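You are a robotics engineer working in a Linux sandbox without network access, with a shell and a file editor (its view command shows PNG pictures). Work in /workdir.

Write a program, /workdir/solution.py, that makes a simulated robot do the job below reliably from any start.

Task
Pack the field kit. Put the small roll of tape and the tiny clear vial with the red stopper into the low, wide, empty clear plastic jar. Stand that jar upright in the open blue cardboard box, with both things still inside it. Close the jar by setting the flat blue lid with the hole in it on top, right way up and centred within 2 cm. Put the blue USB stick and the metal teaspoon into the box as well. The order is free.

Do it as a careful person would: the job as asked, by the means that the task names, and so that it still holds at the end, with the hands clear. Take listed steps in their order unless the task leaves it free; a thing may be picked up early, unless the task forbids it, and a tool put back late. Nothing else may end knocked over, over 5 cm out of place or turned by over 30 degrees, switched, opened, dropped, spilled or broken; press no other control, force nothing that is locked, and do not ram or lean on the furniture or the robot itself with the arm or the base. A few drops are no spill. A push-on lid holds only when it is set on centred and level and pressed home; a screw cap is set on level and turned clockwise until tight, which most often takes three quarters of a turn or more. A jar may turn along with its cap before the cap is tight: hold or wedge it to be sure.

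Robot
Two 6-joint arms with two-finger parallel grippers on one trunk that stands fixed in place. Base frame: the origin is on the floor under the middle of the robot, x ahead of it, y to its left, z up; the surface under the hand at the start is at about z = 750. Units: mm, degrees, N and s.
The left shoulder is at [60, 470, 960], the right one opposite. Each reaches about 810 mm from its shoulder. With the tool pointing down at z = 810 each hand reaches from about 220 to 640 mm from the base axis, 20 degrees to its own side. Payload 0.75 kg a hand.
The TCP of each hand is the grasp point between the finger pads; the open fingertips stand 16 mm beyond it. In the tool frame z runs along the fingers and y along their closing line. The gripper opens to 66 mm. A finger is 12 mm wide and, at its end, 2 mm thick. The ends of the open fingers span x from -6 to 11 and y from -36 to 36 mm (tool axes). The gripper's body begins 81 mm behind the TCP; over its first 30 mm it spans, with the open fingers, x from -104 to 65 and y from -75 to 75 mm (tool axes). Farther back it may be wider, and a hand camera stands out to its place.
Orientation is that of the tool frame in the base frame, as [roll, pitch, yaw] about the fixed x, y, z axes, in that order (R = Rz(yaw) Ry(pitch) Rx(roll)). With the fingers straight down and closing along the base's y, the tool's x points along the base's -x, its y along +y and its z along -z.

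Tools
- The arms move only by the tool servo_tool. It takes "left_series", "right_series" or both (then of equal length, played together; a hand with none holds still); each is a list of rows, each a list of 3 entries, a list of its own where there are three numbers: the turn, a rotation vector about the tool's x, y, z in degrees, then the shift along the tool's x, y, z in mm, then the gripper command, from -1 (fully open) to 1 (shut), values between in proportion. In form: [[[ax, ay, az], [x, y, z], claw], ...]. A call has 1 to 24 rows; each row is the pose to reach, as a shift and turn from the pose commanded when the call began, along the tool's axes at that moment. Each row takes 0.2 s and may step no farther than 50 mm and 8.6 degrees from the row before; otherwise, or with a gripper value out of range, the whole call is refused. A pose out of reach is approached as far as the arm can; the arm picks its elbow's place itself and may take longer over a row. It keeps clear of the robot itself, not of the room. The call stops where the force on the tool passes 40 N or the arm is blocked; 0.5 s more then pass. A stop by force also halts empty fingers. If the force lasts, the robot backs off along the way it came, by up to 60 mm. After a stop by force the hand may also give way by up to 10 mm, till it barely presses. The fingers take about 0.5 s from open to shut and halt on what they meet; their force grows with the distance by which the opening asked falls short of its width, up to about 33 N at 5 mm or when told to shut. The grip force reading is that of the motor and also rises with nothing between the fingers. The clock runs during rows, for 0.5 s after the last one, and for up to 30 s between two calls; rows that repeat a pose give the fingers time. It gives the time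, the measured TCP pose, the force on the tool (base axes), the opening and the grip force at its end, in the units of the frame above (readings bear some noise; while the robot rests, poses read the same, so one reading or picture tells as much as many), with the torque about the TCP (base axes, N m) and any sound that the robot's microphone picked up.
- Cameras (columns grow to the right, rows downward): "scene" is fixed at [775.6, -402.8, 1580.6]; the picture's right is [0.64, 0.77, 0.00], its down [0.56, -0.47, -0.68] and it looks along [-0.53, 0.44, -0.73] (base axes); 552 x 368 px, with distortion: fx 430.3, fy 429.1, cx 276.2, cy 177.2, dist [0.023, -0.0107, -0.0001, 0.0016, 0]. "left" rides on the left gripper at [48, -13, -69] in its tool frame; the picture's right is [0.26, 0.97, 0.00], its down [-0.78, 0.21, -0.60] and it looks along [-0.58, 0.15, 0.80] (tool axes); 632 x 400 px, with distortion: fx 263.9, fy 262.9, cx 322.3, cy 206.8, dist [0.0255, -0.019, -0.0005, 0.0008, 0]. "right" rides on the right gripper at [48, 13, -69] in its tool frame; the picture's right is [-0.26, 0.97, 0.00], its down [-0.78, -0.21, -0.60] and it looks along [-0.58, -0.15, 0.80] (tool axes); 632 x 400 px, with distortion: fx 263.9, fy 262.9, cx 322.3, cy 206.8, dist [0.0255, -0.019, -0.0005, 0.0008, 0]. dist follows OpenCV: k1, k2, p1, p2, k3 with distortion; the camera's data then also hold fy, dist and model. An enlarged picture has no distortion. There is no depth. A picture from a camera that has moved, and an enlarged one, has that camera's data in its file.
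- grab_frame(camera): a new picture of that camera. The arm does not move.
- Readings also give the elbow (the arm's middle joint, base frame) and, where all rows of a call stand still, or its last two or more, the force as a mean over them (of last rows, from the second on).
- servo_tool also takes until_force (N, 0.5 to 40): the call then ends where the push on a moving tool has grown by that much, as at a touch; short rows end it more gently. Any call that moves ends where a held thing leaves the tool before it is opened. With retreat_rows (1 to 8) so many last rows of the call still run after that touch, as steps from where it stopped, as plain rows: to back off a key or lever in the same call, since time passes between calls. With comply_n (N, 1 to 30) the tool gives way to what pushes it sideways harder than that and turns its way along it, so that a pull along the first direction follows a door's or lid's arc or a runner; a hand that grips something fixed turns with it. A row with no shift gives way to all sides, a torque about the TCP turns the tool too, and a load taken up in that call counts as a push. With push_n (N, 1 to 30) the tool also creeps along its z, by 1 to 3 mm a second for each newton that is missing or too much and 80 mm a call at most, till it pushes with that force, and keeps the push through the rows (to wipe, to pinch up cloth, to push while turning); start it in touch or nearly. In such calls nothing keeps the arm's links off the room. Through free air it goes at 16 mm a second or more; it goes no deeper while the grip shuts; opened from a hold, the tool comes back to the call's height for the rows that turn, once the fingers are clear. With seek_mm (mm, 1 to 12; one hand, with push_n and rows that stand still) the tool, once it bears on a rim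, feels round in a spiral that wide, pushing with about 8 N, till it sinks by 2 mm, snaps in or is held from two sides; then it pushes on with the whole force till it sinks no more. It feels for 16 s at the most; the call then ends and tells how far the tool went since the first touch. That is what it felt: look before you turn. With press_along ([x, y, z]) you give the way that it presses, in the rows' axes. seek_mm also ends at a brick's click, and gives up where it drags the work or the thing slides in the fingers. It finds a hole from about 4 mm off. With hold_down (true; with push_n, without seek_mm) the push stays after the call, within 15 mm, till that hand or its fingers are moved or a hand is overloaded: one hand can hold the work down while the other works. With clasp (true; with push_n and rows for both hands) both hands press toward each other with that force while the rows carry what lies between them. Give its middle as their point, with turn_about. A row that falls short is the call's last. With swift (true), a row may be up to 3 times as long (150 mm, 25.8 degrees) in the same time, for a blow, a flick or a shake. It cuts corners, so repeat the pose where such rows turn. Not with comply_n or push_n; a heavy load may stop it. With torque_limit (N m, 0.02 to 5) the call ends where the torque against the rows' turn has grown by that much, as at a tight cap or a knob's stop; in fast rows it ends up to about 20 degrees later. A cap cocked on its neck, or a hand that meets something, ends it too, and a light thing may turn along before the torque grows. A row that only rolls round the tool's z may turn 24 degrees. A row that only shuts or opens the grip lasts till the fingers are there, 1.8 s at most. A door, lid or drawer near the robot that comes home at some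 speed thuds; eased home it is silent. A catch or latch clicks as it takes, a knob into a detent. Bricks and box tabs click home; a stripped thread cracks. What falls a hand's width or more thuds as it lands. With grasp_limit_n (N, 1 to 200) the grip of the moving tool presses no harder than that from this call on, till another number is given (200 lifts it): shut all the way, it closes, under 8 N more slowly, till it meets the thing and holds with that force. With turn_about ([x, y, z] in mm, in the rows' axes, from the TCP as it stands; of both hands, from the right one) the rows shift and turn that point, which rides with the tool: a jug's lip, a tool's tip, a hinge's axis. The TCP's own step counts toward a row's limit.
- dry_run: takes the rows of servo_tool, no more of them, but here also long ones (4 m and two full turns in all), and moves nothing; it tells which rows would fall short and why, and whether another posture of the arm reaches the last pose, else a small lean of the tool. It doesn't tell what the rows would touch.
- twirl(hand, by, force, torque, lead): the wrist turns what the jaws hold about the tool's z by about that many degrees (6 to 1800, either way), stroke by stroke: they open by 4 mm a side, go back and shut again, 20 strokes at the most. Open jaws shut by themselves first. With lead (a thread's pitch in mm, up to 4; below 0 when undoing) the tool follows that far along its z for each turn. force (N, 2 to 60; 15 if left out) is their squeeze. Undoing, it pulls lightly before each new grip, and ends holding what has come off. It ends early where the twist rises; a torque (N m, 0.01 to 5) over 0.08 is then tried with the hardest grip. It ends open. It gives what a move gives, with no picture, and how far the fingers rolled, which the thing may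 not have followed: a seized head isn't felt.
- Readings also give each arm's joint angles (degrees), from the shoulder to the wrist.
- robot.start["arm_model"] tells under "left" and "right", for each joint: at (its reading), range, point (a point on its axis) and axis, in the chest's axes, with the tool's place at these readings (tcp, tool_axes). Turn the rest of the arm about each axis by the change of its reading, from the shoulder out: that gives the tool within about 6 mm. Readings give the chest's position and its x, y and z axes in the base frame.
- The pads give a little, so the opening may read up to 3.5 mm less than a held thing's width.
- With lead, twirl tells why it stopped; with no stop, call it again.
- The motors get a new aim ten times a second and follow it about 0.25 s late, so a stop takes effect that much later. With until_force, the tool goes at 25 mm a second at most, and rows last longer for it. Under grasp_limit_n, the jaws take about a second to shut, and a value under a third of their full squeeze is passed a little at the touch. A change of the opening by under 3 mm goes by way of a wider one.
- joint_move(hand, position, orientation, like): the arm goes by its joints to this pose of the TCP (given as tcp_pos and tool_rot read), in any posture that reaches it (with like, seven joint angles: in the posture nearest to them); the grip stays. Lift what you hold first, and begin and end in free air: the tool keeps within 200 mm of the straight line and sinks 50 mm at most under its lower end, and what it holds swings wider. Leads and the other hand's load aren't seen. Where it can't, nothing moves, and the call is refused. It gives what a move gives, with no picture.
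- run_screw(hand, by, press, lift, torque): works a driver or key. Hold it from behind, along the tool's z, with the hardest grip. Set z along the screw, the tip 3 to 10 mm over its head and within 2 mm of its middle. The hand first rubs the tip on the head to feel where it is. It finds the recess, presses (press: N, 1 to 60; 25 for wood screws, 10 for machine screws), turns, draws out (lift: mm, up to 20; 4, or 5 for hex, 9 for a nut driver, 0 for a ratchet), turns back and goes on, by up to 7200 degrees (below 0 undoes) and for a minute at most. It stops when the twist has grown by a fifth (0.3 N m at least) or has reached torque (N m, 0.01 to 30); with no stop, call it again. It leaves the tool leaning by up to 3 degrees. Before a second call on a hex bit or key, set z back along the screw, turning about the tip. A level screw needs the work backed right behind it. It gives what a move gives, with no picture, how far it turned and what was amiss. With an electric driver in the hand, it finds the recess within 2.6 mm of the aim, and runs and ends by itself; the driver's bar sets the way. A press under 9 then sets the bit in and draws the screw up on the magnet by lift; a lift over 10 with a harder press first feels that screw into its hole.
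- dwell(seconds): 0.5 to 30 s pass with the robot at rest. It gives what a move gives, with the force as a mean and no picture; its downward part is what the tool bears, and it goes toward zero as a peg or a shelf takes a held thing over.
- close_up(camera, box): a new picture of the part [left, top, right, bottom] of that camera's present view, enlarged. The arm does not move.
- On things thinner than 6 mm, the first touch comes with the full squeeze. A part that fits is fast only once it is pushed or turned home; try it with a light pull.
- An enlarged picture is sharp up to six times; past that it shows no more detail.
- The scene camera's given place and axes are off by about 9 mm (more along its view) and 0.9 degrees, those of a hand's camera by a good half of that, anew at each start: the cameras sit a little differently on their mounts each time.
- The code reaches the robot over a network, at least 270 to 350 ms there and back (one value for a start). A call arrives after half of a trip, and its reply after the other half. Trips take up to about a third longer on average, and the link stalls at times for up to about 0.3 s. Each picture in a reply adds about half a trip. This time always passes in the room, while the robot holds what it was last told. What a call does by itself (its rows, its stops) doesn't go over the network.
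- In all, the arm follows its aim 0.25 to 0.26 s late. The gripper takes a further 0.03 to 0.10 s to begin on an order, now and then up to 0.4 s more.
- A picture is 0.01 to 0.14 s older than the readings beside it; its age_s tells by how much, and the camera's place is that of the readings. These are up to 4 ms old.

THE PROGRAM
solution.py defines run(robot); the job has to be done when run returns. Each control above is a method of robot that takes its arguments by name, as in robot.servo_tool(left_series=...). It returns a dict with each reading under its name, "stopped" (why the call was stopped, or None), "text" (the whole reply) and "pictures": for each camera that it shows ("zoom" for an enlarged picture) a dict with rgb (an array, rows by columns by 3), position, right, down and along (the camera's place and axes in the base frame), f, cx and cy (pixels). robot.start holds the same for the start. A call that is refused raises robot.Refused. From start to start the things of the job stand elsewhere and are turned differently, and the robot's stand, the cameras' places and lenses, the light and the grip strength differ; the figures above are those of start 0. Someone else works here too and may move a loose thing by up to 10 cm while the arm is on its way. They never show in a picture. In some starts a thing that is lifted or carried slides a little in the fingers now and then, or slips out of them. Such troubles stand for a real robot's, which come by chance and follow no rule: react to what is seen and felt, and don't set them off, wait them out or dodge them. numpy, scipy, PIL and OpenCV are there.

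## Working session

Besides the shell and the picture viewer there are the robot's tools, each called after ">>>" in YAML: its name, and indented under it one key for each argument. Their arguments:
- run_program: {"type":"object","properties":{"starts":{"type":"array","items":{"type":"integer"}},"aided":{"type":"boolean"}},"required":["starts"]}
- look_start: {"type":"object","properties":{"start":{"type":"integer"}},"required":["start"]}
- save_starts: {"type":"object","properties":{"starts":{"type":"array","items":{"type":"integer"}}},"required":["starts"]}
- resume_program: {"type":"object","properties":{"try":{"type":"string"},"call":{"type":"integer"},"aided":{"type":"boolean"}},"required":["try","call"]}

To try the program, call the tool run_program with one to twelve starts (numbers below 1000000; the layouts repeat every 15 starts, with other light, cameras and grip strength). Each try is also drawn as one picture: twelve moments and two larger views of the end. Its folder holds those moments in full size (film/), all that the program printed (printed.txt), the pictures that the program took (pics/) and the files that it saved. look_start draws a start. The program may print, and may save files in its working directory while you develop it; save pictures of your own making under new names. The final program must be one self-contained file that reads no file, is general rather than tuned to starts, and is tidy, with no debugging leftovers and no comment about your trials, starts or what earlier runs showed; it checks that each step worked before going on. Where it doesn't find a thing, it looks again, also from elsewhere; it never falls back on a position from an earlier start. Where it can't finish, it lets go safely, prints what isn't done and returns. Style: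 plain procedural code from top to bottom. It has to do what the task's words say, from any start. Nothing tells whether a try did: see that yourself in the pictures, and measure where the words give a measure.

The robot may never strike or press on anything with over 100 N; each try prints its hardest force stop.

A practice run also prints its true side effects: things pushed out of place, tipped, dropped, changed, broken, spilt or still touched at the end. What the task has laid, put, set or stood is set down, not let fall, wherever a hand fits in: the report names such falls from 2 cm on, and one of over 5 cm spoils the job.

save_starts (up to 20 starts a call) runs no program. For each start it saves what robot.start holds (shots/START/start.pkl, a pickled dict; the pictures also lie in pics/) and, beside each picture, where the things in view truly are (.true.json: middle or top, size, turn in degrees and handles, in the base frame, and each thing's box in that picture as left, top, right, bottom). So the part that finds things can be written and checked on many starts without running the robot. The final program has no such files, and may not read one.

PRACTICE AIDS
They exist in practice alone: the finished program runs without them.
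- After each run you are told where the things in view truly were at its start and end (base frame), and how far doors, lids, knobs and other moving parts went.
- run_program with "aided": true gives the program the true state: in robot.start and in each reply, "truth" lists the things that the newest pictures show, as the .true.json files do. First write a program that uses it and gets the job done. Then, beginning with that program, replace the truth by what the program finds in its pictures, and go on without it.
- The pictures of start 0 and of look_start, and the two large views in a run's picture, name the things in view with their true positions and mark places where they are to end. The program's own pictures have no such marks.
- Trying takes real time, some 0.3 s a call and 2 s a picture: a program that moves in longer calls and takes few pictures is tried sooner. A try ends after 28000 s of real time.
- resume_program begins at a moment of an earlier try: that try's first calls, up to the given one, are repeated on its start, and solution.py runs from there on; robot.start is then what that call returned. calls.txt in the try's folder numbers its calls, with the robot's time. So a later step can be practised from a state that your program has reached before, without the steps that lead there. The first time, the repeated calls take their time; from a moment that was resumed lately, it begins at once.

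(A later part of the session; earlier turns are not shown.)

```bash
cd /workdir && wc -l src/*.py && cat src/a_head.py src/b_cam.py src/c_move.py
```

```text
  155 src/a_head.py
   99 src/b_cam.py
  167 src/c_move.py
  163 src/d_cal.py
  279 src/f_find.py
  184 src/g_plan.py
  172 src/h_look.py
  232 src/i_steps.py
   19 src/y_begin.py
   37 src/z_run.py
 1507 total
"""Packs the field kit: jar into the box, tape and vial into the jar, stick and spoon into the box, lid on the jar.

The arms and cameras are first calibrated against each other on the triangles of the tablecloth. After that every
thing is found by fitting its shape in the pictures, looked at again just before it is gripped and while it is held,
and checked where it has been set down. Units are mm and degrees, places are in the base frame.
"""
import contextlib
import functools
import itertools

import cv2
import numpy as np
from scipy.optimize import least_squares
from scipy.spatial import cKDTree
from scipy.spatial.transform import Rotation

TABLE = 750.0
CARRY = TABLE + 75  # the level of a thing's underside while it is carried
CLEAR = TABLE + 100  # the least level of the fingertips while they travel open
WORK_AREA = (150, 780, -560, 560)
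UP = np.array([0.0, 0.0, 1.0])
TIP = np.array([3.0, 0.0, 16.0])  # the middle between the fingertips' ends, in the tool frame
SIDE = {"left": 1, "right": -1}

# Each part of a thing is an upright prism over a rounded rectangle, given in the thing's own frame:
# middle along x, half length and half width without the rounding, radius of the rounding, height.
SHAPES = {"box": [(0, 100, 60, 0, 52)],
          "jar": [(0, 0, 0, 36, 50)],
          "tape": [(0, 0, 0, 21.5, 18)],
          "lid": [(0, 0, 0, 38, 8), (0, 0, 0, 15.5, 15)],
          "vial": [(0, 20.5, 0, 4.5, 9)],
          "stick": [(0, 21, 0, 9, 9)],
          "spoon": [(47, 8, 0, 14.5, 10), (-20, 45, 0, 5, 14)]}
WALL = {"box": 4, "jar": 2}

# Where the pads bear in the thing's frame, how much lower the fingertips end, the width held, the opening for it.
GRIPS = {"spoon": ((0, 0, 8), 7, 6, 26),
         "stick": ((-5, 0, 4.5), 2.5, 18, 42),
         "jar": ((0, 35, 43), 11, 1, 22),
         "tape": ((0, 16.5, 14), 6, 10, 27),
         "vial": ((0, 0, 4), 3.3, 8, 28),
         "lid": ((0, 0, 12), 3.5, 31, 54)}
HOME = {"spoon": "box", "stick": "box", "jar": "box", "tape": "jar", "vial": "jar", "lid": "jar"}

# What is learnt while the program runs.
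arms = {}
scene = {}
things = {}  # place, turn, and tilt about its own y axis of each thing that is known to be somewhere
set_by_hand = set()  # the things that have been set down, not dropped, where they are
refuted = {name: [] for name in SHAPES}  # the places where a thing was thought to be and then was not
fallen = set()  # the things that have slipped from the fingers and may lie askew
lost = set()  # the things that a search of the whole table did not find


# ---------------------------------------------------------------- geometry

def turn(axis, degrees):
    """Rotation matrices about the base axis 0, 1 or 2, for one angle or an array of them."""
    a = np.radians(np.asarray(degrees, float))
    i, j = (axis + 1) % 3, (axis + 2) % 3
    R = np.zeros(a.shape + (3, 3))
    R[..., axis, axis] = 1
    R[..., i, i] = R[..., j, j] = np.cos(a)
    R[..., j, i] = np.sin(a)
    R[..., i, j] = -np.sin(a)
    return R


def from_vector(degrees):
    return Rotation.from_rotvec(degrees, degrees=True).as_matrix()


def to_vector(R):
    return Rotation.from_matrix(R).as_rotvec(degrees=True)


def length(v):
    return np.linalg.norm(v, axis=-1)


def bearing(v):
    return np.degrees(np.arctan2(v[..., 1], v[..., 0]))


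def wrap(degrees):
    return (degrees + 180) % 360 - 180


def shoulder(hand):
    return np.array([60.0, 470.0 * SIDE[hand], 960.0])


def forward(hand, q):
    """TCP and tool axes for the joint angles: heading, shoulder, elbow, forearm roll, wrist pitch, tool roll."""
    q = np.asarray(q, float)
    upper = turn(2, q[..., 0]) @ turn(1, q[..., 1])
    fore = upper @ turn(1, q[..., 2] - 90)
    R = fore @ turn(0, q[..., 3]) @ turn(1, q[..., 4]) @ turn(0, q[..., 5]) @ turn(1, 90)
    return shoulder(hand) + upper @ [60.0, 0.0, 300.0] + 300 * fore[..., 0] + 200 * R[..., 2], R


def inverse(hand, p, R):
    """Joint angles, elbow up, for TCP poses. Beyond its reach the arm comes out stretched."""
    wrist = p - 200 * R[..., 2] - shoulder(hand)
    upper, bend, d = np.hypot(60, 300), np.degrees(np.arctan2(60, 300)), length(wrist)
    elbow = np.degrees(np.arccos(np.clip((d * d - upper ** 2 - 300 ** 2) / (600 * upper), -1, 1)))
    lift = np.degrees(np.arccos(np.clip((d * d + upper ** 2 - 300 ** 2) / (2 * d * upper), -1, 1)))
    q = [bearing(wrist), np.degrees(np.arccos(wrist[..., 2] / d)) - lift - bend, elbow + bend]
    M = np.swapaxes(turn(2, q[0]) @ turn(1, q[1] + q[2] - 90), -1, -2) @ R @ turn(1, -90)
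    q += [np.degrees(np.arctan2(M[..., 1, 0], -M[..., 2, 0])), np.degrees(np.arccos(np.clip(M[..., 0, 0], -1, 1))),
          np.degrees(np.arctan2(M[..., 0, 1], M[..., 0, 2]))]
    return np.stack(q, -1)


def true_tool(hand, q, error):
    """The true TCP and tool axes at the joint readings q.

    error holds the offsets of the six joints, the shift (3) and tilt (2) of the arm's foot, and the shift (3) and
    turn (3) of the camera on its mount.
    """
    tcp, tool = forward(hand, q + error[:6])
    tilt = from_vector([error[9], error[10], 0])
    return shoulder(hand) + error[6:9] + (tcp - shoulder(hand)) @ tilt.T, tilt @ tool


def joints_for(hand, p, R):
    """The joint readings at which the tool is truly at these poses."""
    error = arms[hand]["error"]
    tilt = from_vector([error[9], error[10], 0])
    return inverse(hand, (p - shoulder(hand) - error[6:9]) @ tilt + shoulder(hand), tilt.T @ R) - error[:6]


def corner_gap(aside, above):
    """The signed distance from an upright solid, from how far a point is beside it and above it."""
    return np.where((aside > 0) & (above > 0), np.hypot(aside, above), np.maximum(aside, above))


def within_reach(hand, q, opening=66):
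    """Whether joint readings are within their ranges and keep the hand off the robot's base and shoulder."""
    hull = [[x, y, z] for x in (-104, -50, 10, 71) for y in (-24, 24) for z in (-81, -100)]
    for back in (0, 11, 22, 33, 44, 55, 68, 97):
        half = min(37, 8 + 0.43 * back)
        hull += [[x, y * (opening / 2 + half), 16 - back] for x in (-half, half) for y in (-1, 1)]
    tcp, tool = forward(hand, q)
    points = tcp[..., None, :] + hull @ np.swapaxes(tool, -1, -2)
    gap = np.minimum(corner_gap(points[..., 0] - 167, points[..., 2] - 840),
                     corner_gap(length((points - shoulder(hand))[..., :2]) - 80, points[..., 2] - 950))
    return np.all((q > [-120, -60, 30, -80, 14, -168]) & (q < [120, 66, 168, 80, 118, 168]), -1) & (gap.min(-1) > 5)


def pointing(heading, lean=0.0, spin=0.0):
    """Tool axes with the fingers down, their ends leaning toward the heading, spun about their own axis."""
    return turn(2, heading) @ turn(1, -np.asarray(lean, float)) @ turn(2, spin) @ turn(1, 180)


# ---------------------------------------------------------------- cameras

def as_given(picture):
    """A view: the picture with its lens and with the camera's place as the robot gives it."""
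    R = Rotation.from_matrix(np.array([picture[k] for k in ("right", "down", "along")], float).T).as_matrix()
    K = np.array([[picture["f"], 0, picture["cx"]], [0, picture.get("fy", picture["f"]), picture["cy"]], [0, 0, 1.0]])
    return {"rgb": picture["rgb"], "K": K, "dist": np.array(picture.get("dist", np.zeros(5)), float),
            "p": np.array(picture["position"], float), "R": R}


def read_joints(hand, view):
    """The joint readings at which a hand's view, as given, was taken."""
    p, R = arms[hand]["mount"]
    tool = view["R"] @ R.T
    return inverse(hand, view["p"] - tool @ p, tool)


def hand_camera(hand, q, error):
    """True place and axes of a hand's camera at the joint readings q."""
    tcp, tool = true_tool(hand, q, error)
    p, R = arms[hand]["mount"]
    return tcp + tool @ (p + error[11:14]), tool @ from_vector(error[14:17]) @ R


def scene_camera(error):
    return scene["p"] + error[:3], from_vector(error[3:]) @ scene["R"]


def corrected(camera, picture):
    view = as_given(picture)
    view["camera"] = camera
    if camera == "scene":
        view["p"], view["R"] = scene_camera(scene["error"])
    else:
        view["q"], view["width"] = read_joints(camera, view), arms[camera]["width"]
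        view["p"], view["R"] = hand_camera(camera, view["q"], arms[camera]["error"])
    return view


def photo(robot, camera):
    return corrected(camera, robot.grab_frame(camera=camera)["pictures"][camera])


def enlarged(robot, camera, box):
    return corrected(camera, robot.close_up(camera=camera, box=[int(v) for v in box])["pictures"]["zoom"])


def scene_tiles(robot):
    """Threefold enlargements of all parts of the scene picture that show the work area."""
    height, width = scene["view"]["rgb"].shape[:2]
    uv = project(scene["view"], grid(WORK_AREA, TABLE, 20))
    boxes = [[(width - 6) * i / 3, (height - 4) * j / 3, (width - 6) * (i + 1) / 3 + 6, (height - 4) * (j + 1) / 3 + 4]
             for j in range(3) for i in range(3)]
    return [enlarged(robot, "scene", b) for b in boxes if np.all((uv > b[:2]) & (uv < b[2:]), -1).sum() > 3]


def project(view, points):
    """Pixels of points; those far outside the lens's field land far outside the picture."""
    d = (np.asarray(points, float) - view["p"]) @ view["R"]
    x, y = d[..., 0] / np.maximum(d[..., 2], 1e-3), d[..., 1] / np.maximum(d[..., 2], 1e-3)
    k1, k2, p1, p2 = view["dist"][:4]
    r2 = x * x + y * y
    g = 1 + k1 * r2 + k2 * r2 * r2
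    uv = np.stack([x * g + 2 * p1 * x * y + p2 * (r2 + 2 * x * x), y * g + 2 * p2 * x * y + p1 * (r2 + 2 * y * y)], -1)
    return np.where((r2 < 3)[..., None], uv * view["K"].diagonal()[:2] + view["K"][:2, 2], -9999)


def in_picture(view, uv, margin=0):
    height, width = view["rgb"].shape[:2]
    return np.all((uv >= margin) & (uv <= [width - 1 - margin, height - 1 - margin]), -1)


def on_level(p, rays, z):
    """Where rays from the point p meet the level z."""
    return p + rays * ((z - p[..., 2]) / np.minimum(rays[..., 2], -1e-3))[..., None]


def grid(window, z, step=1.0):
    """Points on the level z over a window (x from, x to, y from, y to); rows run along x."""
    x, y = np.meshgrid(np.arange(window[0], window[1], step), np.arange(window[2], window[3], step), indexing="ij")
    return np.stack([x, y, np.full_like(x, z)], -1)


def sample(views, points):
    """The colours at an array of points (rows by columns by 3), and where any of the views holds them."""
    colours = np.zeros(points.shape, np.float32)
    seen = np.zeros(points.shape[:2], bool)
    for view in views:
        uv = project(view, points).astype(np.float32)
        inside = in_picture(view, uv)
        colours[inside] = cv2.remap(view["rgb"], uv[..., 0], uv[..., 1], cv2.INTER_LINEAR)[inside]
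        seen |= inside
    return colours, seen


def disc(diameter):
    return cv2.getStructuringElement(cv2.MORPH_ELLIPSE, (diameter, diameter))


# ---------------------------------------------------------------- moving the soft arms

def note(reply):
    """Keeps the readings of a reply."""
    for hand, arm in arms.items():
        arm["read"] = (np.array(reply[hand + "_tcp_pos"], float),
                       Rotation.from_euler("xyz", reply[hand + "_tool_rot"], degrees=True).as_matrix())
        arm["q"] = inverse(hand, *arm["read"])
        arm["width"] = reply[hand + "_grip_width"]


def where(hand):
    return true_tool(hand, arms[hand]["q"], arms[hand]["error"])


def go_by_joints(robot, hand, p, R):
    """An absolute command, after which the commanded pose is known again."""
    angles = Rotation.from_matrix(R).as_euler("xyz", degrees=True)
    note(robot.joint_move(hand=hand, position=[float(v) for v in p], orientation=[float(v) for v in angles]))
    arms[hand].update(command=inverse(hand, p, R), lost=False)


def regain_command(robot, hand):
    """After a stop the commanded pose is only roughly known. In free air it is set anew."""
    p, R = where(hand)
    if arms[hand]["lost"] and (p + R @ TIP)[2] > CARRY - 5:
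        with contextlib.suppress(robot.Refused):
            go_by_joints(robot, hand, *forward(hand, arms[hand]["command"]))


def in_short_steps(hand, commands):
    """Puts further commands between those that lie too far apart for one row."""
    commands = np.vstack([arms[hand]["command"], commands])
    ps, Rs = forward(hand, commands)
    steps = np.maximum(length(np.diff(ps, axis=0)) / 45, length(to_vector(Rs[1:] @ np.swapaxes(Rs[:-1], 1, 2))) / 8)
    return np.vstack([np.linspace(a, b, int(n) + 2)[1:] for a, b, n in zip(commands, commands[1:], steps)])


def play(robot, hand, commands, **options):
    """Sends joint commands as rows of tool poses. False if the arm was stopped or fell short."""
    arm = arms[hand]
    commands = in_short_steps(hand, commands)
    for first in range(0, len(commands), 24):
        p0, R0 = forward(hand, arm["command"])
        ps, Rs = forward(hand, commands[first:first + 24])
        rows = [[to_vector(R0.T @ R).tolist(), ((p - p0) @ R0).tolist(), arm["claw"]] for p, R in zip(ps, Rs)]
        reply = robot.servo_tool(**{hand + "_series": rows}, **options)
        note(reply)
        arm["command"] = commands[first:first + 24][-1]
        if reply["stopped"] or "out of reach" in reply["text"]:
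            arm.update(command=arm["q"] - arm["lag"].mean(0), lost=True)
            return False
    return True


def eased(rows):
    t = np.linspace(0, 1, int(max(2, np.ceil(1.5 * rows))) + 1)[1:, None]
    return t * t * (3 - 2 * t)


def straight_path(hand, q0, p, R, speed):
    """Joint readings, one set for each row, that take the wrist straight to its goal and keep a held thing level."""
    p0, R0 = true_tool(hand, q0, arms[hand]["error"])
    change = joints_for(hand, p, R) - q0
    rough_yaw = change[0] - change[5]
    twist = R @ R0.T
    yaw = rough_yaw + wrap(np.degrees(np.arctan2(twist[1, 0] - twist[0, 1], twist[0, 0] + twist[1, 1])) - rough_yaw)
    tilt = to_vector(turn(2, -yaw) @ twist)
    t = eased(max(length(p - p0) / speed, np.hypot(yaw, length(tilt)) / min(6, speed / 3)))
    Rs = turn(2, yaw * t[:, 0]) @ from_vector(t * tilt) @ R0
    swing = 200 * (Rs[..., 2] - R0[:, 2] - t * (R[:, 2] - R0[:, 2])) * [1, 1, 0]
    return joints_for(hand, p0 + t * (p - p0) + swing, Rs)


def joint_path(hand, p, R):
    """Joint readings that go evenly to a pose, raised where the tool would dip on the way."""
    q0, p0 = arms[hand]["q"], where(hand)[0]
    change = joints_for(hand, p, R) - q0
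    t = eased(max(length(p - p0) / 35, length(change[3:]) / 7))
    ps, Rs = true_tool(hand, q0 + t * change, arms[hand]["error"])
    ps[:, 2] = np.maximum(ps[:, 2], min(p[2], p0[2]))
    return joints_for(hand, ps, Rs)


def follow(robot, hand, path, touching):
    """Leads each joint by the lag that its friction causes, and ends with the commands that keep it at rest."""
    arm = arms[hand]
    resting = arm["lag"].mean(0)
    lag, way, last, commands = arm["q"] - arm["command"], np.zeros(6), arm["q"], []
    for q in path:
        moving = np.abs(q - last) > 0.04
        way = np.where(moving, np.sign(q - last), way)
        last = np.where(moving, q, last)
        wanted = np.where(way > 0, arm["lag"][0], np.where(way < 0, arm["lag"][1], lag))
        lag = lag + np.clip(wanted - lag, -1.2, 1.2)
        commands.append(q - lag)
    commands += [path[-1] - wanted] * 3 + [path[-1] - resting]
    moved = np.abs(path[-1] - path[max(0, len(path) - 6)]) + np.abs(path[-1] - arm["q"]) / 4 > 0.3
    if not play(robot, hand, np.array(commands)):
        return False
    short = arm["q"] - path[-1]
    if not touching and np.abs(short).max() < 1.2:
        arm["lag"] += 0.4 * short * moved * [way > 0, way < 0]
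    return True


def move(robot, hand, p, R, speed=35.0, within=None, touching=False):
    """Takes the tool truly to a pose, at up to speed mm a row. Returns how far it ends from there."""
    for _ in range(4):
        regain_command(robot, hand)
        if not follow(robot, hand, straight_path(hand, arms[hand]["q"], p, R, speed), touching):
            break
        if within is None or length(where(hand)[0] - p) < within:
            break
    return length(where(hand)[0] - p)


def rise(robot, hand, z, speed=20.0):
    """Lifts the tool straight up, if its fingertips are under the level z."""
    p, R = where(hand)
    missing = z - (p + R @ TIP)[2]
    if missing > 5:
        move(robot, hand, p + missing * UP, R, speed)


def travel(robot, hand, p, R):
    """Takes an empty hand to a pose high over the things on the table."""
    rise(robot, hand, CLEAR)
    regain_command(robot, hand)
    follow(robot, hand, joint_path(hand, p, R), False)


def set_fingers(robot, hand, opening, **options):
    """Opens or shuts the fingers where they are. Returns the opening that they read."""
    arms[hand]["claw"] = float(np.clip(1 - opening / 33, -1, 1))
    play(robot, hand, np.array([arms[hand]["command"]] * 5), **options)
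    return arms[hand]["width"]


def hidden_share(hand, p, R):
    """The share of the work area that an arm hides from the scene camera, with its tool at a pose."""
    q = inverse(hand, p, R)
    elbow = shoulder(hand) + turn(2, q[0]) @ turn(1, q[1]) @ [60.0, 0.0, 300.0]
    joints = np.array([shoulder(hand), elbow, p - 200 * R[:, 2], p])
    links = np.linspace(joints[:-1], joints[1:], 9).reshape(-1, 3) - scene["p"]
    rays = grid(WORK_AREA, TABLE, 20) - scene["p"]
    along = rays / length(rays)[..., None] @ links.T
    return (length(links) ** 2 - along ** 2 < 70 ** 2).any(-1).mean()


def parking_pose(hand):
    """Where an arm waits: drawn in, or swung outward if it hides clearly less of the table there."""
    poses = [(shoulder(hand) + turn(2, heading * SIDE[hand]) @ [reach, 0, 0], pointing(heading * SIDE[hand]))
             for heading, reach in ((0, 170), (60, 170), (60, 320))]
    return poses[np.argmin([hidden_share(hand, *pose) + 0.05 * k for k, pose in enumerate(poses)])]


def park(robot, hand):
    if length(where(hand)[0] - arms[hand]["parking"][0]) > 60:
        travel(robot, hand, *arms[hand]["parking"])


def make_way(robot, hand):
    """Parks the other arm."""
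    park(robot, "left" if hand == "right" else "right")
```

```bash
cd /workdir && cat src/g_plan.py src/h_look.py
```

```text
# ---------------------------------------------------------------- choosing grips and places

def hand_points(opening):
    """Points on the outside of the fingers and of the gripper's body, in the tool frame."""
    points = [[x, y, -81] for x in (-104, -60, -20, 25, 65) for y in (-75, -25, 25, 75)]
    points += [[50, y, -55] for y in (-20, 20)]
    for back in (0, 7, 14, 21, 28, 35, 42, 50, 60, 75):
        thick = min(27, 2 + 0.45 * back + min(2, back / 5))
        section = (-1.7 - 0.15 * back, 0), (8 + 0.33 * back, 0), (-1.7 - 0.45 * back, thick), (8 + 0.2 * back, thick)
        points += [[x, side * (opening / 2 + y), 16 - back] for x, y in section for side in (1, -1)]
    return np.array(points)


def in_frame_of(thing, points):
    return (points - thing["at"]) @ turn(2, thing["yaw"])


def outside_by(part, local):
    """How far points, given in a thing's frame, lie outside of the outline of one of its parts."""
    x, y = np.abs(local[..., 0] - part[0]) - part[1], np.abs(local[..., 1]) - part[2]
    return np.hypot(np.maximum(x, 0), np.maximum(y, 0)) + np.minimum(np.maximum(x, y), 0) - part[3]


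def containers_around(point):
    return [name for name in WALL
            if name in things and outside_by(SHAPES[name][0], in_frame_of(things[name], point)) < 0]


def clearance(points, obstacles, hollow, radius=0.0):
    """The gap between each point and the obstacles. Hollow ones are taken from within."""
    gap = np.full(points.shape[:-1], 99.0)
    for name, thing in obstacles.items():
        local = in_frame_of(thing, points)
        for part in SHAPES[name]:
            aside = -outside_by(part, local) - WALL[name] if name in hollow else outside_by(part, local)
            gap = np.minimum(gap, corner_gap(aside - radius, local[..., 2] - part[4]))
    return gap


def tightness(gap):
    return np.maximum(10 - gap, 0) ** 2 / 4


def footprint(name, ats, yaws):
    """Discs that cover a thing's underside at these poses: their middles and their radii."""
    discs = np.array([[x, 0, 0, radius] for middle, half, _, radius, _ in SHAPES[name]
                      for x in np.linspace(middle - half, middle + half, int(half / 4) + 1)])
    return ats[:, None] + discs[:, :3] @ np.swapaxes(turn(2, yaws), 1, 2), discs[:, 3]


def neighbours(name, point):
    return {other: thing for other, thing in things.items() if other != name and length(thing["at"] - point) < 260}


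def is_round(name):
    return SHAPES[name][0][1] == 0


def present_poses(name):
    """The poses that describe a thing where it lies, any turn for an upright round one, with a cost of nought."""
    thing = things[name]
    yaws = thing["yaw"] + np.arange(0, 360, 10 if is_round(name) and not thing["tilt"] else 360)
    return np.tile(thing["at"], (len(yaws), 1)), yaws, np.zeros(len(yaws))


def goal_poses(name):
    """Poses in which a thing may be let go, with a cost for each."""
    home = things[HOME[name]]
    if name == "lid":
        xs, ys, floor, drops = [0], [0], 49, [0]
    elif HOME[name] == "jar":
        xs = ys = range(-10, 11, 4)
        floor, drops = (26, [0]) if name == "vial" and is_home("tape") else (6, [0, 4, 8])
    else:
        xs, ys, floor, drops = range(-68, 69, 8), range(-36, 37, 6), 2, [0] if name == "jar" else [0, 14]
    x, y, drop, yaws = (v.ravel() for v in np.meshgrid(xs, ys, drops, home["yaw"] + np.arange(0, 360, 12)))
    ats = home["at"] + np.c_[x, y, floor + drop] @ turn(2, home["yaw"]).T
    cost = drop * 0.7
    if name != "lid":
        middles, radii = footprint(name, ats, yaws)
        obstacles = {"jar": home} if HOME[name] == "jar" else neighbours(name, home["at"])
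        if HOME[name] == "box" and name != "jar" and not is_home("jar"):
            places, _, costs = goal_poses("jar")
            obstacles["jar"] = {"at": places[np.argmin(costs)], "yaw": 0.0}
        cost = cost + tightness(clearance(middles, obstacles, [HOME[name]], radii).min(1))
    if name == "jar":
        reach = length(ats - shoulder("left"))
        cost = cost + (136 - np.abs(x) * 2 - np.abs(y)) / 2 + (reach - reach.min()) / 10
    if name == "vial" and is_home("tape"):
        # It lies across the roll with its stopper beyond the edge, for the least push would pry that off.
        local = np.einsum("ni,nij->nj", ats - things["tape"]["at"], turn(2, yaws))
        cost = cost + 2 * np.abs(local[:, 0] - 7) + np.abs(local[:, 1]) / 2
    good = cost < cost.min() + 20
    return ats[good], yaws[good], cost[good]


def relay_poses(name):
    """Free poses on the table that both arms reach, with a cost for each."""
    x, y, yaws = (v.ravel() for v in np.meshgrid(range(260, 420, 15), range(-120, 121, 15), range(0, 360, 30)))
    ats = np.c_[x, y, np.full(len(x), TABLE)]
    middles, radii = footprint(name, ats, yaws)
    cost = tightness(clearance(middles, neighbours(name, ats.mean(0)), [], radii + 20).min(1))
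    cost += np.maximum(length(ats - shoulder("left")), length(ats - shoulder("right"))) / 4
    good = cost < cost.min() + 10
    return ats[good], yaws[good], cost[good] - cost.min()


def grips(name):
    """Tool poses in a thing's frame, either way round and leaning about the closing line, with a cost for each.

    At a higher cost, a long thing may be taken with the tool tipped sideways, and the spoon nearer its bowl.
    """
    point, depth = GRIPS[name][:2]
    shifts, tips = (0, 15) if name == "spoon" else (0,), (0,) if is_round(name) else (0, 12, -12)
    for lean, heading, shift, tip in itertools.product(range(-40, 41, 5), (0, 180), shifts, tips):
        R = turn(0, tip) @ pointing(heading, lean)
        end = np.add(point, [shift, 0, 0]) + R[:, 2] * (depth - 4.9 * abs(R[2, 0]) - abs(tip) / 8) / -R[2, 2]
        yield (end - R @ TIP, R), lean ** 2 / (60 if lean > 0 else 100) + shift + 2 * abs(tip)


def tilted(grip, tilt):
    return turn(1, tilt) @ grip[0], turn(1, tilt) @ grip[1]


def holding(grip, at, yaw):
    """The tool pose for a thing that is at a pose and in a grip."""
    return at + turn(2, yaw) @ grip[0], turn(2, yaw) @ grip[1]


def carrying(grip, at, yaw):
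    """The tool pose for the same, with the thing lifted clear of all others."""
    return holding(grip, at * [1, 1, 0] + CARRY * UP, yaw)


def best_poses(name, hand, grip, poses, opening):
    """The few of a thing's poses (cost, place, turn) in which a hand best holds it with a grip."""
    ats, yaws, cost = poses
    ps, Rs = holding(grip, ats, yaws)
    q = joints_for(hand, ps, Rs)
    fine = within_reach(hand, q, opening) & within_reach(hand, joints_for(hand, *carrying(grip, ats, yaws)), opening)
    hull = hand_points(opening)
    q, site = q[fine], ats.mean(0)
    points = ps[fine, None] + hull @ np.swapaxes(Rs[fine], 1, 2)
    over_table = points[..., 2] - TABLE + 10 + 0.4 * hull[:, 2]  # the gripper's body also keeps above low clutter
    gap = np.minimum(clearance(points, neighbours(name, site), containers_around(site)), over_table).min(1)
    strain = np.maximum(0, [50 - q[:, 2], 30 - q[:, 4], np.abs(q[:, 3]) - 50, np.abs(q[:, 5]) - 150]) ** 2 / 40
    strain[0] += np.maximum(0, 40 - q[:, 2]) ** 2 / 4
    cost = cost[fine] + tightness(gap) + strain.sum(0) + np.abs(q[:, 5] - arms[hand]["q"][5]) / 100
    return [(cost[k], ats[fine][k], yaws[fine][k]) for k in np.argsort(cost)[:6] if cost[k] < 150]


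def can_go(hand, q, p, R, opening):
    return within_reach(hand, straight_path(hand, q, p, R, 35), opening).all()


def plan(name, goals):
    """The cheapest way to take a thing to one of the goal poses: cost, hand, grip and the thing's turn. Or None."""
    poses, tilt, (_, _, width, opening) = present_poses(name), things[name]["tilt"], GRIPS[name]
    spins = range(0, 360, 20 if tilt and is_round(name) else 360)
    options = [(cost, holding(grip, 0, spin)) for grip, cost in grips(name) for spin in spins]
    picks = [(cost, hand, grip, starts) for hand in SIDE for cost, grip in options
             if (starts := best_poses(name, hand, tilted(grip, tilt), poses, opening))]
    best = None
    for cost, hand, grip, starts in sorted(picks, key=lambda pick: pick[0] + pick[3][0][0]):
        if best and cost + starts[0][0] + goals[2].min() > best[0]:
            break
        for start, end in itertools.product(starts, best_poses(name, hand, grip, goals, width + 4)):
            total, q = cost + start[0] + end[0], joints_for(hand, *carrying(tilted(grip, tilt), *start[1:]))
            if (best is None or total < best[0]) and can_go(hand, q, *carrying(grip, *end[1:]), width):
                best = total, hand, grip, start[2]
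    return best


def is_home(name):
    if name not in things or things[name]["tilt"] or HOME[name] not in containers_around(things[name]["at"]):
        return False
    offset = things[name]["at"] - things[HOME[name]]["at"]
    return name != "lid" or length(offset[:2]) < 10 and offset[2] > 40


def is_packed(name):
    return name in set_by_hand and is_home(name)


# ---------------------------------------------------------------- keeping track of the things

LEAST_SCORE = {"box": 0.5, "jar": 0.47, "tape": 0.58, "lid": 0.6, "stick": 0.55, "vial": 0.62, "spoon": 0.52}
TILTS = {"jar": (20, 35, 50, 65, 88), "tape": (45, 90), "lid": range(15, 85, 10), "stick": (-50, -25, 25, 50),
         "vial": (-50, -25, 25, 50), "spoon": (-45, -35, -25, 25, 35, 45)}


def square(point, half):
    return point[0] - half, point[0] + half, point[1] - half, point[1] + half


def extent(name):
    return max(abs(part[0]) + np.hypot(*part[1:3]) + part[3] for part in SHAPES[name])


def floors(name, views, point):
    """The levels on which a thing may stand at a point: in or on the jar, in the box, on the mat or on the cloth."""
    inside = containers_around(point) if name != "box" else []
    if "jar" in inside and HOME[name] == "jar":
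        return things["jar"]["at"][2] + np.array({"lid": [45, 49], "tape": [4, 12], "vial": [4, 13, 22]}[name])
    if "box" in inside:
        return [TABLE + 2]
    mat = np.nan_to_num(colour_map(views, square(point, 40), [TABLE], "mat"))
    return [TABLE + 3 * (name != "box" and mat.mean() > 0.35)]


def best_of(found):
    return max((match for match in found if match), key=lambda match: match["score"], default=None)


def is_sure(name, match):
    return match is not None and match["score"] > LEAST_SCORE[name] + 0.1


def sighted(name, views, point, reach, levels=None):
    """The best match of a thing within reach of a point, or None. Within a short reach a weaker one will do."""
    window = square(point, reach + 35 + extent(name))
    levels = floors(name, views, point) if levels is None else levels
    return best_of(match for floor in levels for match in matches(name, views, window, floor, reach)
                   if match["score"] > LEAST_SCORE[name] - 0.15 * (reach < 10))


def times_refuted(name, match):
    return sum(length(at - match["at"]) < 20 for at in refuted[name])


def sighted_anywhere(name, views, window):
    """The best match of a thing in a window, with less trust in places that have been refuted. Or None."""
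    rough = [match["at"] for match in matches(name, views, window, TABLE + 1) if match["at"][0] > 180][:3]
    found = [sighted(name, views, point, 15) for point in rough]
    if HOME.get(name) == "jar" and "jar" in things:
        found.append(sighted(name, views, things["jar"]["at"], 30))
    for match in filter(None, found):
        match["score"] -= 0.15 * times_refuted(name, match)
    return best_of(match for match in found if match and match["score"] > LEAST_SCORE[name] - 0.2)


def record(name, match):
    """Keeps a thing's new pose. What lies in a box that has been moved has gone with it."""
    if name == "box" and name in things:
        box = things["box"]
        swing = wrap(2 * (match["yaw"] - box["yaw"])) / 2
        if length(match["at"] - box["at"]) < 5 and abs(swing) < 3:
            return
        for other, thing in things.items():
            if other != "box" and "box" in containers_around(thing["at"]):
                thing.update(at=match["at"] + turn(2, swing) @ (thing["at"] - box["at"]), yaw=thing["yaw"] + swing)
    things.setdefault(name, {}).update(at=match["at"], yaw=match["yaw"], tilt=match["tilt"])


def forget(name):
    if name in things:
        refuted[name].append(things.pop(name)["at"])


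def survey(robot, names):
    """Looks for things all over the table with the scene camera, the arms out of its way."""
    for hand in SIDE:
        park(robot, hand)
    views = [whitened(view) for view in scene_tiles(robot)]
    return {name: sighted_anywhere(name, views, WORK_AREA + np.array([-30, 0, 0, 0])) for name in names}


def can_reach(hand, p, R):
    return within_reach(hand, joints_for(hand, p, R))


def viewpoint(point, R, distance):
    """Where the TCP goes for a point to show between the fingers, at a distance or farther, clear of all things."""
    p = point - R @ [-25, 0, distance]
    return p + R[:, 2] * max(0, CLEAR - (p + R @ TIP)[2]) / R[2, 2]


def views_of(robot, point, distance, spins):
    """Yields one view of a point after another, each with the wrist spun differently, from a hand that reaches."""
    for spin in spins:
        for lean in (0, 15, -15, 30, 45):
            poses = {hand: pointing(bearing(point - shoulder(hand)), lean, spin * SIDE[hand]) for hand in SIDE}
            hands = [hand for hand, R in poses.items() if can_reach(hand, viewpoint(point, R, distance), R)]
            if hands:
                hand = min(hands, key=lambda hand: length(point - shoulder(hand)))
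                make_way(robot, hand)
                travel(robot, hand, viewpoint(point, poses[hand], distance), poses[hand])
                yield [whitened(photo(robot, hand))]
                break


def search(robot, name):
    """Looks for a thing with the scene camera, then with the hands from all over the table, till a match is sure."""
    best = survey(robot, [name])[name]
    if best:
        best["score"] -= 0.08 * len(refuted[name])
    points = refuted[name][-1:] + [thing["at"] for thing in (best, things.get("box")) if thing]
    points += [np.array([x, y, TABLE]) for y in (350, 175, 0, -175, -350) for x in (280, 440, 600)]
    for spin, point in itertools.product((0, 100), points):
        if is_sure(name, best) or best and spin:
            break
        for views in views_of(robot, point, 130, [spin]):
            best = best_of([best, sighted_anywhere(name, views, square(point, 200))])
    if best:
        record(name, best)
    else:
        lost.add(name)
    return best is not None


def search_askew(robot, name):
    """Looks from three sides at a fallen thing. Keeps its pose if it leans, is on its side or lies on the box."""
    seen = things.get(name) or survey(robot, [name])[name]
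    point = seen["at"] if name in things or is_sure(name, seen) else refuted[name][-1]
    rests = [(TABLE + 1, tilt) for tilt in (1, *TILTS[name])] + [(TABLE + SHAPES["box"][0][4], 4)]
    for reach in (130, 12):
        views = sum(views_of(robot, point, 130, [0, 100, -100]), [])
        window = square(point, reach + 20 + extent(name))
        best = best_of(match for floor, tilt in rests if views
                       for match in matches(name, views, window, floor, reach, tilt))
        if best is None or best["score"] < 0.6 * LEAST_SCORE[name]:
            return
        if best["tilt"] == 1:
            fallen.discard(name)
            return
        point, tilt = best["at"], best["tilt"]
        rests = [(point[2] - resting_height(name, tilt), tilt + change) for change in (-5, -2.5, 0, 2.5, 5)]
    if best["score"] - 0.04 * times_refuted(name, best) > 0.75 * LEAST_SCORE[name]:
        record(name, best)


def look_around(robot, hand, name):
    """Measures a thing anew with a hand's camera, from other sides too if need be. If it isn't seen it is forgotten."""
    point = things[name]["at"]
    for views in itertools.chain([[whitened(photo(robot, hand))]], views_of(robot, point, 110, [90, -90, 0])):
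        if HOME[name] == "jar" and name != "lid" and is_home(name):
            record("jar", sighted("jar", views, things["jar"]["at"], 20) or things["jar"])
        if match := sighted(name, views, point, 30):
            record(name, match)
            return True
    forget(name)
    return False


def check_box(robot):
    """Follows the box with the scene camera. The arm hides part of it, so a weak match at its old place will do."""
    at, size = things["box"]["at"], np.array(scene["view"]["rgb"].shape[1::-1])
    middle = np.clip(project(scene["view"], at + 25 * UP), size / 5, size - size / 5)
    view = whitened(enlarged(robot, "scene", np.r_[middle - size / 5, middle + size / 5]))
    match = best_of(matches("box", [view], square(at, 280), TABLE, 130))
    if match is None or match["score"] < (0.3 if length(match["at"] - at) < 5 else LEAST_SCORE["box"]):
        return False
    record("box", match)
    return True
```

```bash
cd /workdir && cat src/i_steps.py src/y_begin.py src/z_run.py
```

```text
# ---------------------------------------------------------------- picking up and setting down

def held_pose(hand):
    """The place and turn of the thing in a hand."""
    (p, R), grip = where(hand), arms[hand]["held"]["grip"]
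    spin = R @ grip[1].T
    yaw = np.degrees(np.arctan2(spin[1, 0] - spin[0, 1], spin[0, 0] + spin[1, 1]))
    return p - spin @ grip[0], yaw


def grip_on(hand, at, yaw):
    """The tool's present pose in the frame of a thing."""
    p, R = where(hand)
    return turn(2, -yaw) @ (p - at), turn(2, -yaw) @ R


def still_holds(hand):
    return arms[hand]["width"] > max(1.0, 0.4 * GRIPS[arms[hand]["held"]["name"]][2])


def lower(robot, hand, p, R):
    """Goes straight down to a pose in stages, taking fresh aim at each. False if something is in the way."""
    height = where(hand)[0][2] - p[2]
    move(robot, hand, p + height * UP, R, within=1.5)
    for stage in (50, 30, 10):
        if height > stage + 8 and move(robot, hand, p + stage * UP, R, speed=12, within=1.0 if stage == 10 else 3) > 8:
            return False
    return move(robot, hand, p, R, speed=5, touching=True) < 8


def draw_back(robot, hand):
    """Takes the empty fingers straight up, clear of all things, and opens them wide."""
    rise(robot, hand, CLEAR, speed=12)
    set_fingers(robot, hand, 66)


def has_moved(name, match, at, yaw):
    return length(match["at"] - at) > 12 or not is_round(name) and abs(wrap(match["yaw"] - yaw)) > 15


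def first_doubt(name):
    """True the first time that a last look fails to show a thing. If a clear look then shows it there, that counts."""
    first = "doubted" not in things[name]
    things[name]["doubted"] = True
    return first


def reach_for(robot, name, hand, grip, yaw):
    """Brings the open fingers around a thing, looking at it from above and from close by. True if they get there."""
    thing = things[name]
    at, (over, R) = thing["at"], carrying(grip, thing["at"], yaw)
    p = viewpoint(at, R, 100)
    make_way(robot, hand)
    travel(robot, hand, p if can_reach(hand, p, R) else over + (CLEAR - CARRY) * UP, R)
    if not look_around(robot, hand, name) or has_moved(name, thing, at, yaw):
        return False
    at, yaw = thing["at"], yaw if is_round(name) else thing["yaw"]
    make_way(robot, hand)
    travel(robot, hand, *carrying(grip, at, yaw))
    set_fingers(robot, hand, GRIPS[name][3], grasp_limit_n=20)
    if not lower(robot, hand, *holding(grip, at + (GRIPS[name][1] + 18) * UP, yaw)):
        return False
    match = sighted(name, [whitened(photo(robot, hand))], at, 8, [at[2]])
    if match and not has_moved(name, match, at, yaw):
        at = match["at"]
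    elif first_doubt(name):
        return False
    return lower(robot, hand, *holding(grip, at, yaw))


def reach_askew(robot, name, hand, grip, yaw):
    """Brings the open fingers around a tilted thing, along its own axis. True if they get there."""
    at, tilt = things[name]["at"], things[name]["tilt"]
    p, R = holding(tilted(grip, tilt), at, yaw)
    near = p + turn(2, yaw) @ turn(1, tilt) @ UP * (GRIPS[name][1] + 12)
    forget(name)
    make_way(robot, hand)
    travel(robot, hand, near + (CLEAR - TABLE) * UP, R)
    set_fingers(robot, hand, GRIPS[name][3], grasp_limit_n=20)
    return lower(robot, hand, near, R) and move(robot, hand, p, R, speed=5, touching=True) < 8


def pick_up(robot, name, hand, grip, yaw):
    """Grips a thing and lifts it. False, with the hand open and clear again, if the fingers miss it."""
    askew = things[name]["tilt"]
    if (reach_askew if askew else reach_for)(robot, name, hand, grip, yaw):
        arms[hand]["held"] = {"name": name, "grip": grip}
        if set_fingers(robot, hand, 0) < GRIPS[name][2] + 6 and still_holds(hand):
            set_by_hand.discard(name)
            fallen.discard(name)
            if askew:
                rise(robot, hand, CLEAR + 15, speed=15)
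            else:
                move(robot, hand, *carrying(grip, *held_pose(hand)), speed=15)
            return True
        arms[hand]["held"] = None
        forget(name)
        set_fingers(robot, hand, max(GRIPS[name][3], arms[hand]["width"] + 8))
    draw_back(robot, hand)
    return False


def check_grip(robot, hand):
    """Corrects the grip if the hand's camera shows that the thing has slid along the pads."""
    name, (at, yaw), R = arms[hand]["held"]["name"], held_pose(hand), where(hand)[1]
    match = sighted(name, [whitened(photo(robot, hand), masked=name != "vial")], at, 12, [at[2]])
    if match and not has_moved(name, match, at, yaw):
        along = np.cross(R[:, 1], UP)
        slide = (match["at"] - at) @ along
        arms[hand]["held"]["grip"] = grip_on(hand, at + along * slide * (abs(slide) > 2.5 or name == "lid"), yaw)


def check_jar(robot, hand):
    """Measures the jar under a hand, from beside it where the held thing hides it. False if it isn't seen."""
    at, (start, tool) = things["jar"]["at"], where(hand)
    match = arms[hand]["held"]["name"] != "lid" and sighted("jar", [whitened(photo(robot, hand))], at, 12)
    tools = turn(2, [0, 30, -30, 60, -60, 90, -90, 130, -130]) @ tool
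    sides = [(p, R) for p, R in zip(at + 50 * UP - tools @ [18, 110 * SIDE[hand], 70], tools)
             if can_go(hand, arms[hand]["q"], p, R, arms[hand]["width"])]
    for p, R in sorted(sides, key=lambda side: side[0][0] < 220)[:3:2]:
        if not match and still_holds(hand):
            move(robot, hand, p, R, speed=25)
            match = sighted("jar", [whitened(photo(robot, hand))], at, 30)
            if still_holds(hand):
                move(robot, hand, start, tool, speed=25)
    if match:
        record("jar", match)
    return bool(match)


def best_end(hand, goals):
    """The place and turn among the goals to which the hand best takes what it holds, or None."""
    name, grip = arms[hand]["held"]["name"], arms[hand]["held"]["grip"]
    ends = [end[1:] for end in best_poses(name, hand, grip, goals, GRIPS[name][2] + 4)]
    return next((end for end in ends if can_go(hand, arms[hand]["q"], *carrying(grip, *end), GRIPS[name][2])), None)


def let_go(robot, hand):
    """Opens the fingers no wider than needed and draws them up and away."""
    name, (at, yaw) = arms[hand]["held"]["name"], held_pose(hand)
    things[name] = {"at": at, "yaw": yaw, "tilt": 0}
    arms[hand]["held"] = None
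    set_fingers(robot, hand, arms[hand]["width"] + (12 if name in ("jar", "lid") else 6))
    draw_back(robot, hand)


def set_down(robot, hand, end):
    """Lowers the held thing to a pose and lets it go there. If something is in the way, lifts it again."""
    grip = arms[hand]["held"]["grip"]
    if lower(robot, hand, *holding(grip, *end)) and still_holds(hand):
        set_by_hand.add(arms[hand]["held"]["name"])
        let_go(robot, hand)
        return True
    move(robot, hand, *carrying(grip, *end), speed=12)
    return False


def take_home(robot, hand):
    """Carries the held thing to its container, following that if it is moved. True once the thing is set down."""
    name = arms[hand]["held"]["name"]
    for _ in range(4):
        end = best_end(hand, goal_poses(name))
        if end is None or not still_holds(hand):
            return False
        move(robot, hand, *carrying(arms[hand]["held"]["grip"], *end), speed=25)
        box, home = things["box"]["at"], things[HOME[name]]["at"]
        if not still_holds(hand):
            return False
        seen = check_box(robot)
        if length(things["box"]["at"] - box) > 0:
            continue
        if HOME[name] == "jar":
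            seen = check_jar(robot, hand)
        if not still_holds(hand) or not seen and first_doubt(HOME[name]):
            return False
        shift = things[HOME[name]]["at"] - home
        if length(shift) < 8:
            check_grip(robot, hand)
            if set_down(robot, hand, (end[0] + shift, end[1])):
                return True
    return False


def put_aside(robot, hand):
    """Sets the held thing down on a free spot of the table, or else where it is. Notes it if it has slipped away."""
    name = arms[hand]["held"]["name"]
    for _ in range(3):
        end = best_end(hand, relay_poses(name))
        if end is None or not still_holds(hand):
            break
        move(robot, hand, *carrying(arms[hand]["held"]["grip"], *end), speed=25)
        if still_holds(hand) and set_down(robot, hand, end):
            return
    if still_holds(hand):
        at, yaw = held_pose(hand)
        lower(robot, hand, *holding(arms[hand]["held"]["grip"], at * [1, 1, 0] + TABLE * UP, yaw))
    let_go(robot, hand)
    forget(name)
    fallen.add(name)


def check_place(robot, hand, name):
    """Looks where a thing that has been set down now is."""
    R = where(hand)[1]
    p = viewpoint(things[name]["at"], R, 110)
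    if can_reach(hand, p, R):
        travel(robot, hand, p, R)
    look_around(robot, hand, name)


def pack(robot, name, attempt):
    """One attempt to get a thing into its container, by way of the table if it lies askew or no one hand can do it."""
    if name in fallen:
        search_askew(robot, name)
    if not all(other in things or search(robot, other) for other in ("box", HOME[name], name)) or is_packed(name):
        return
    option = not things[name]["tilt"] and plan(name, goal_poses(name))
    direct = option and option[0] < 60 + 30 * attempt
    option = option if direct else plan(name, relay_poses(name))
    if not option and not is_home(name):
        forget(name)
    if not option or not pick_up(robot, name, *option[1:]):
        return
    hand = option[1]
    if direct and take_home(robot, hand):
        check_place(robot, hand, name)
        return
    put_aside(robot, hand)
    if direct and name not in fallen and search(robot, "box") and HOME[name] == "jar":
        check_place(robot, hand, "jar")


def begin(robot):
    """Takes in the start, parks both arms and maps the cloth."""
    view = as_given(robot.start["pictures"]["scene"])
    scene.update(view=view, p=view["p"], R=view["R"], error=np.zeros(6), pairs=[])
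    scene["casts"] = {camera: colour_cast(picture) for camera, picture in robot.start["pictures"].items()}
    for hand in SIDE:
        lag = np.array([[-0.17, 0.1, -0.17, -0.1, -0.25, -0.2], [0.17, 2.2, 0.8, 0.1, 0.35, 0.2]])
        arms[hand] = {"error": np.zeros(17), "tips": None, "lag": lag, "claw": -1.0, "held": None}
    note(robot.start)
    for hand, arm in arms.items():
        view, (p, R) = as_given(robot.start["pictures"][hand]), arm["read"]
        arm["mount"] = (view["p"] - p) @ R, R.T @ view["R"]
    for hand in SIDE:
        arms[hand]["parking"] = parking_pose(hand)
        go_by_joints(robot, hand, *arms[hand]["parking"])
    note(robot.dwell(seconds=1.0))
    map_cloth(robot)


def next_thing(attempts):
    """The first thing that is still to be packed and can be, or None. The lid waits for what goes into the jar."""
    for name, home in HOME.items():
        ready = home == "box" or is_home("jar") and (name != "lid" or is_home("tape") and is_home("vial"))
        if ready and not is_packed(name) and attempts[name] < 12 and not lost & {"box", name}:
            return name
    return None


def pack_all(robot):
    for hand in SIDE:
        if not (calibrate(robot, hand) or calibrate(robot, hand)):
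            print(f"The {hand} hand's camera could not be calibrated.")
            return
        park(robot, hand)
    for name, match in survey(robot, SHAPES).items():
        if match:
            record(name, match)
    attempts = dict.fromkeys(HOME, 0)
    while name := next_thing(attempts):
        attempts[name] += 1
        pack(robot, name, attempts[name])


def run(robot):
    try:
        begin(robot)
        pack_all(robot)
    except robot.Refused as refusal:
        print("The robot refused a call:", refusal)
    for hand, arm in arms.items():
        with contextlib.suppress(robot.Refused):
            if arm["held"]:
                put_aside(robot, hand)
            park(robot, hand)
    missing = [name for name in HOME if not is_packed(name)]
    print("Not packed: " + ", ".join(missing) if missing else "The kit is packed.")
```

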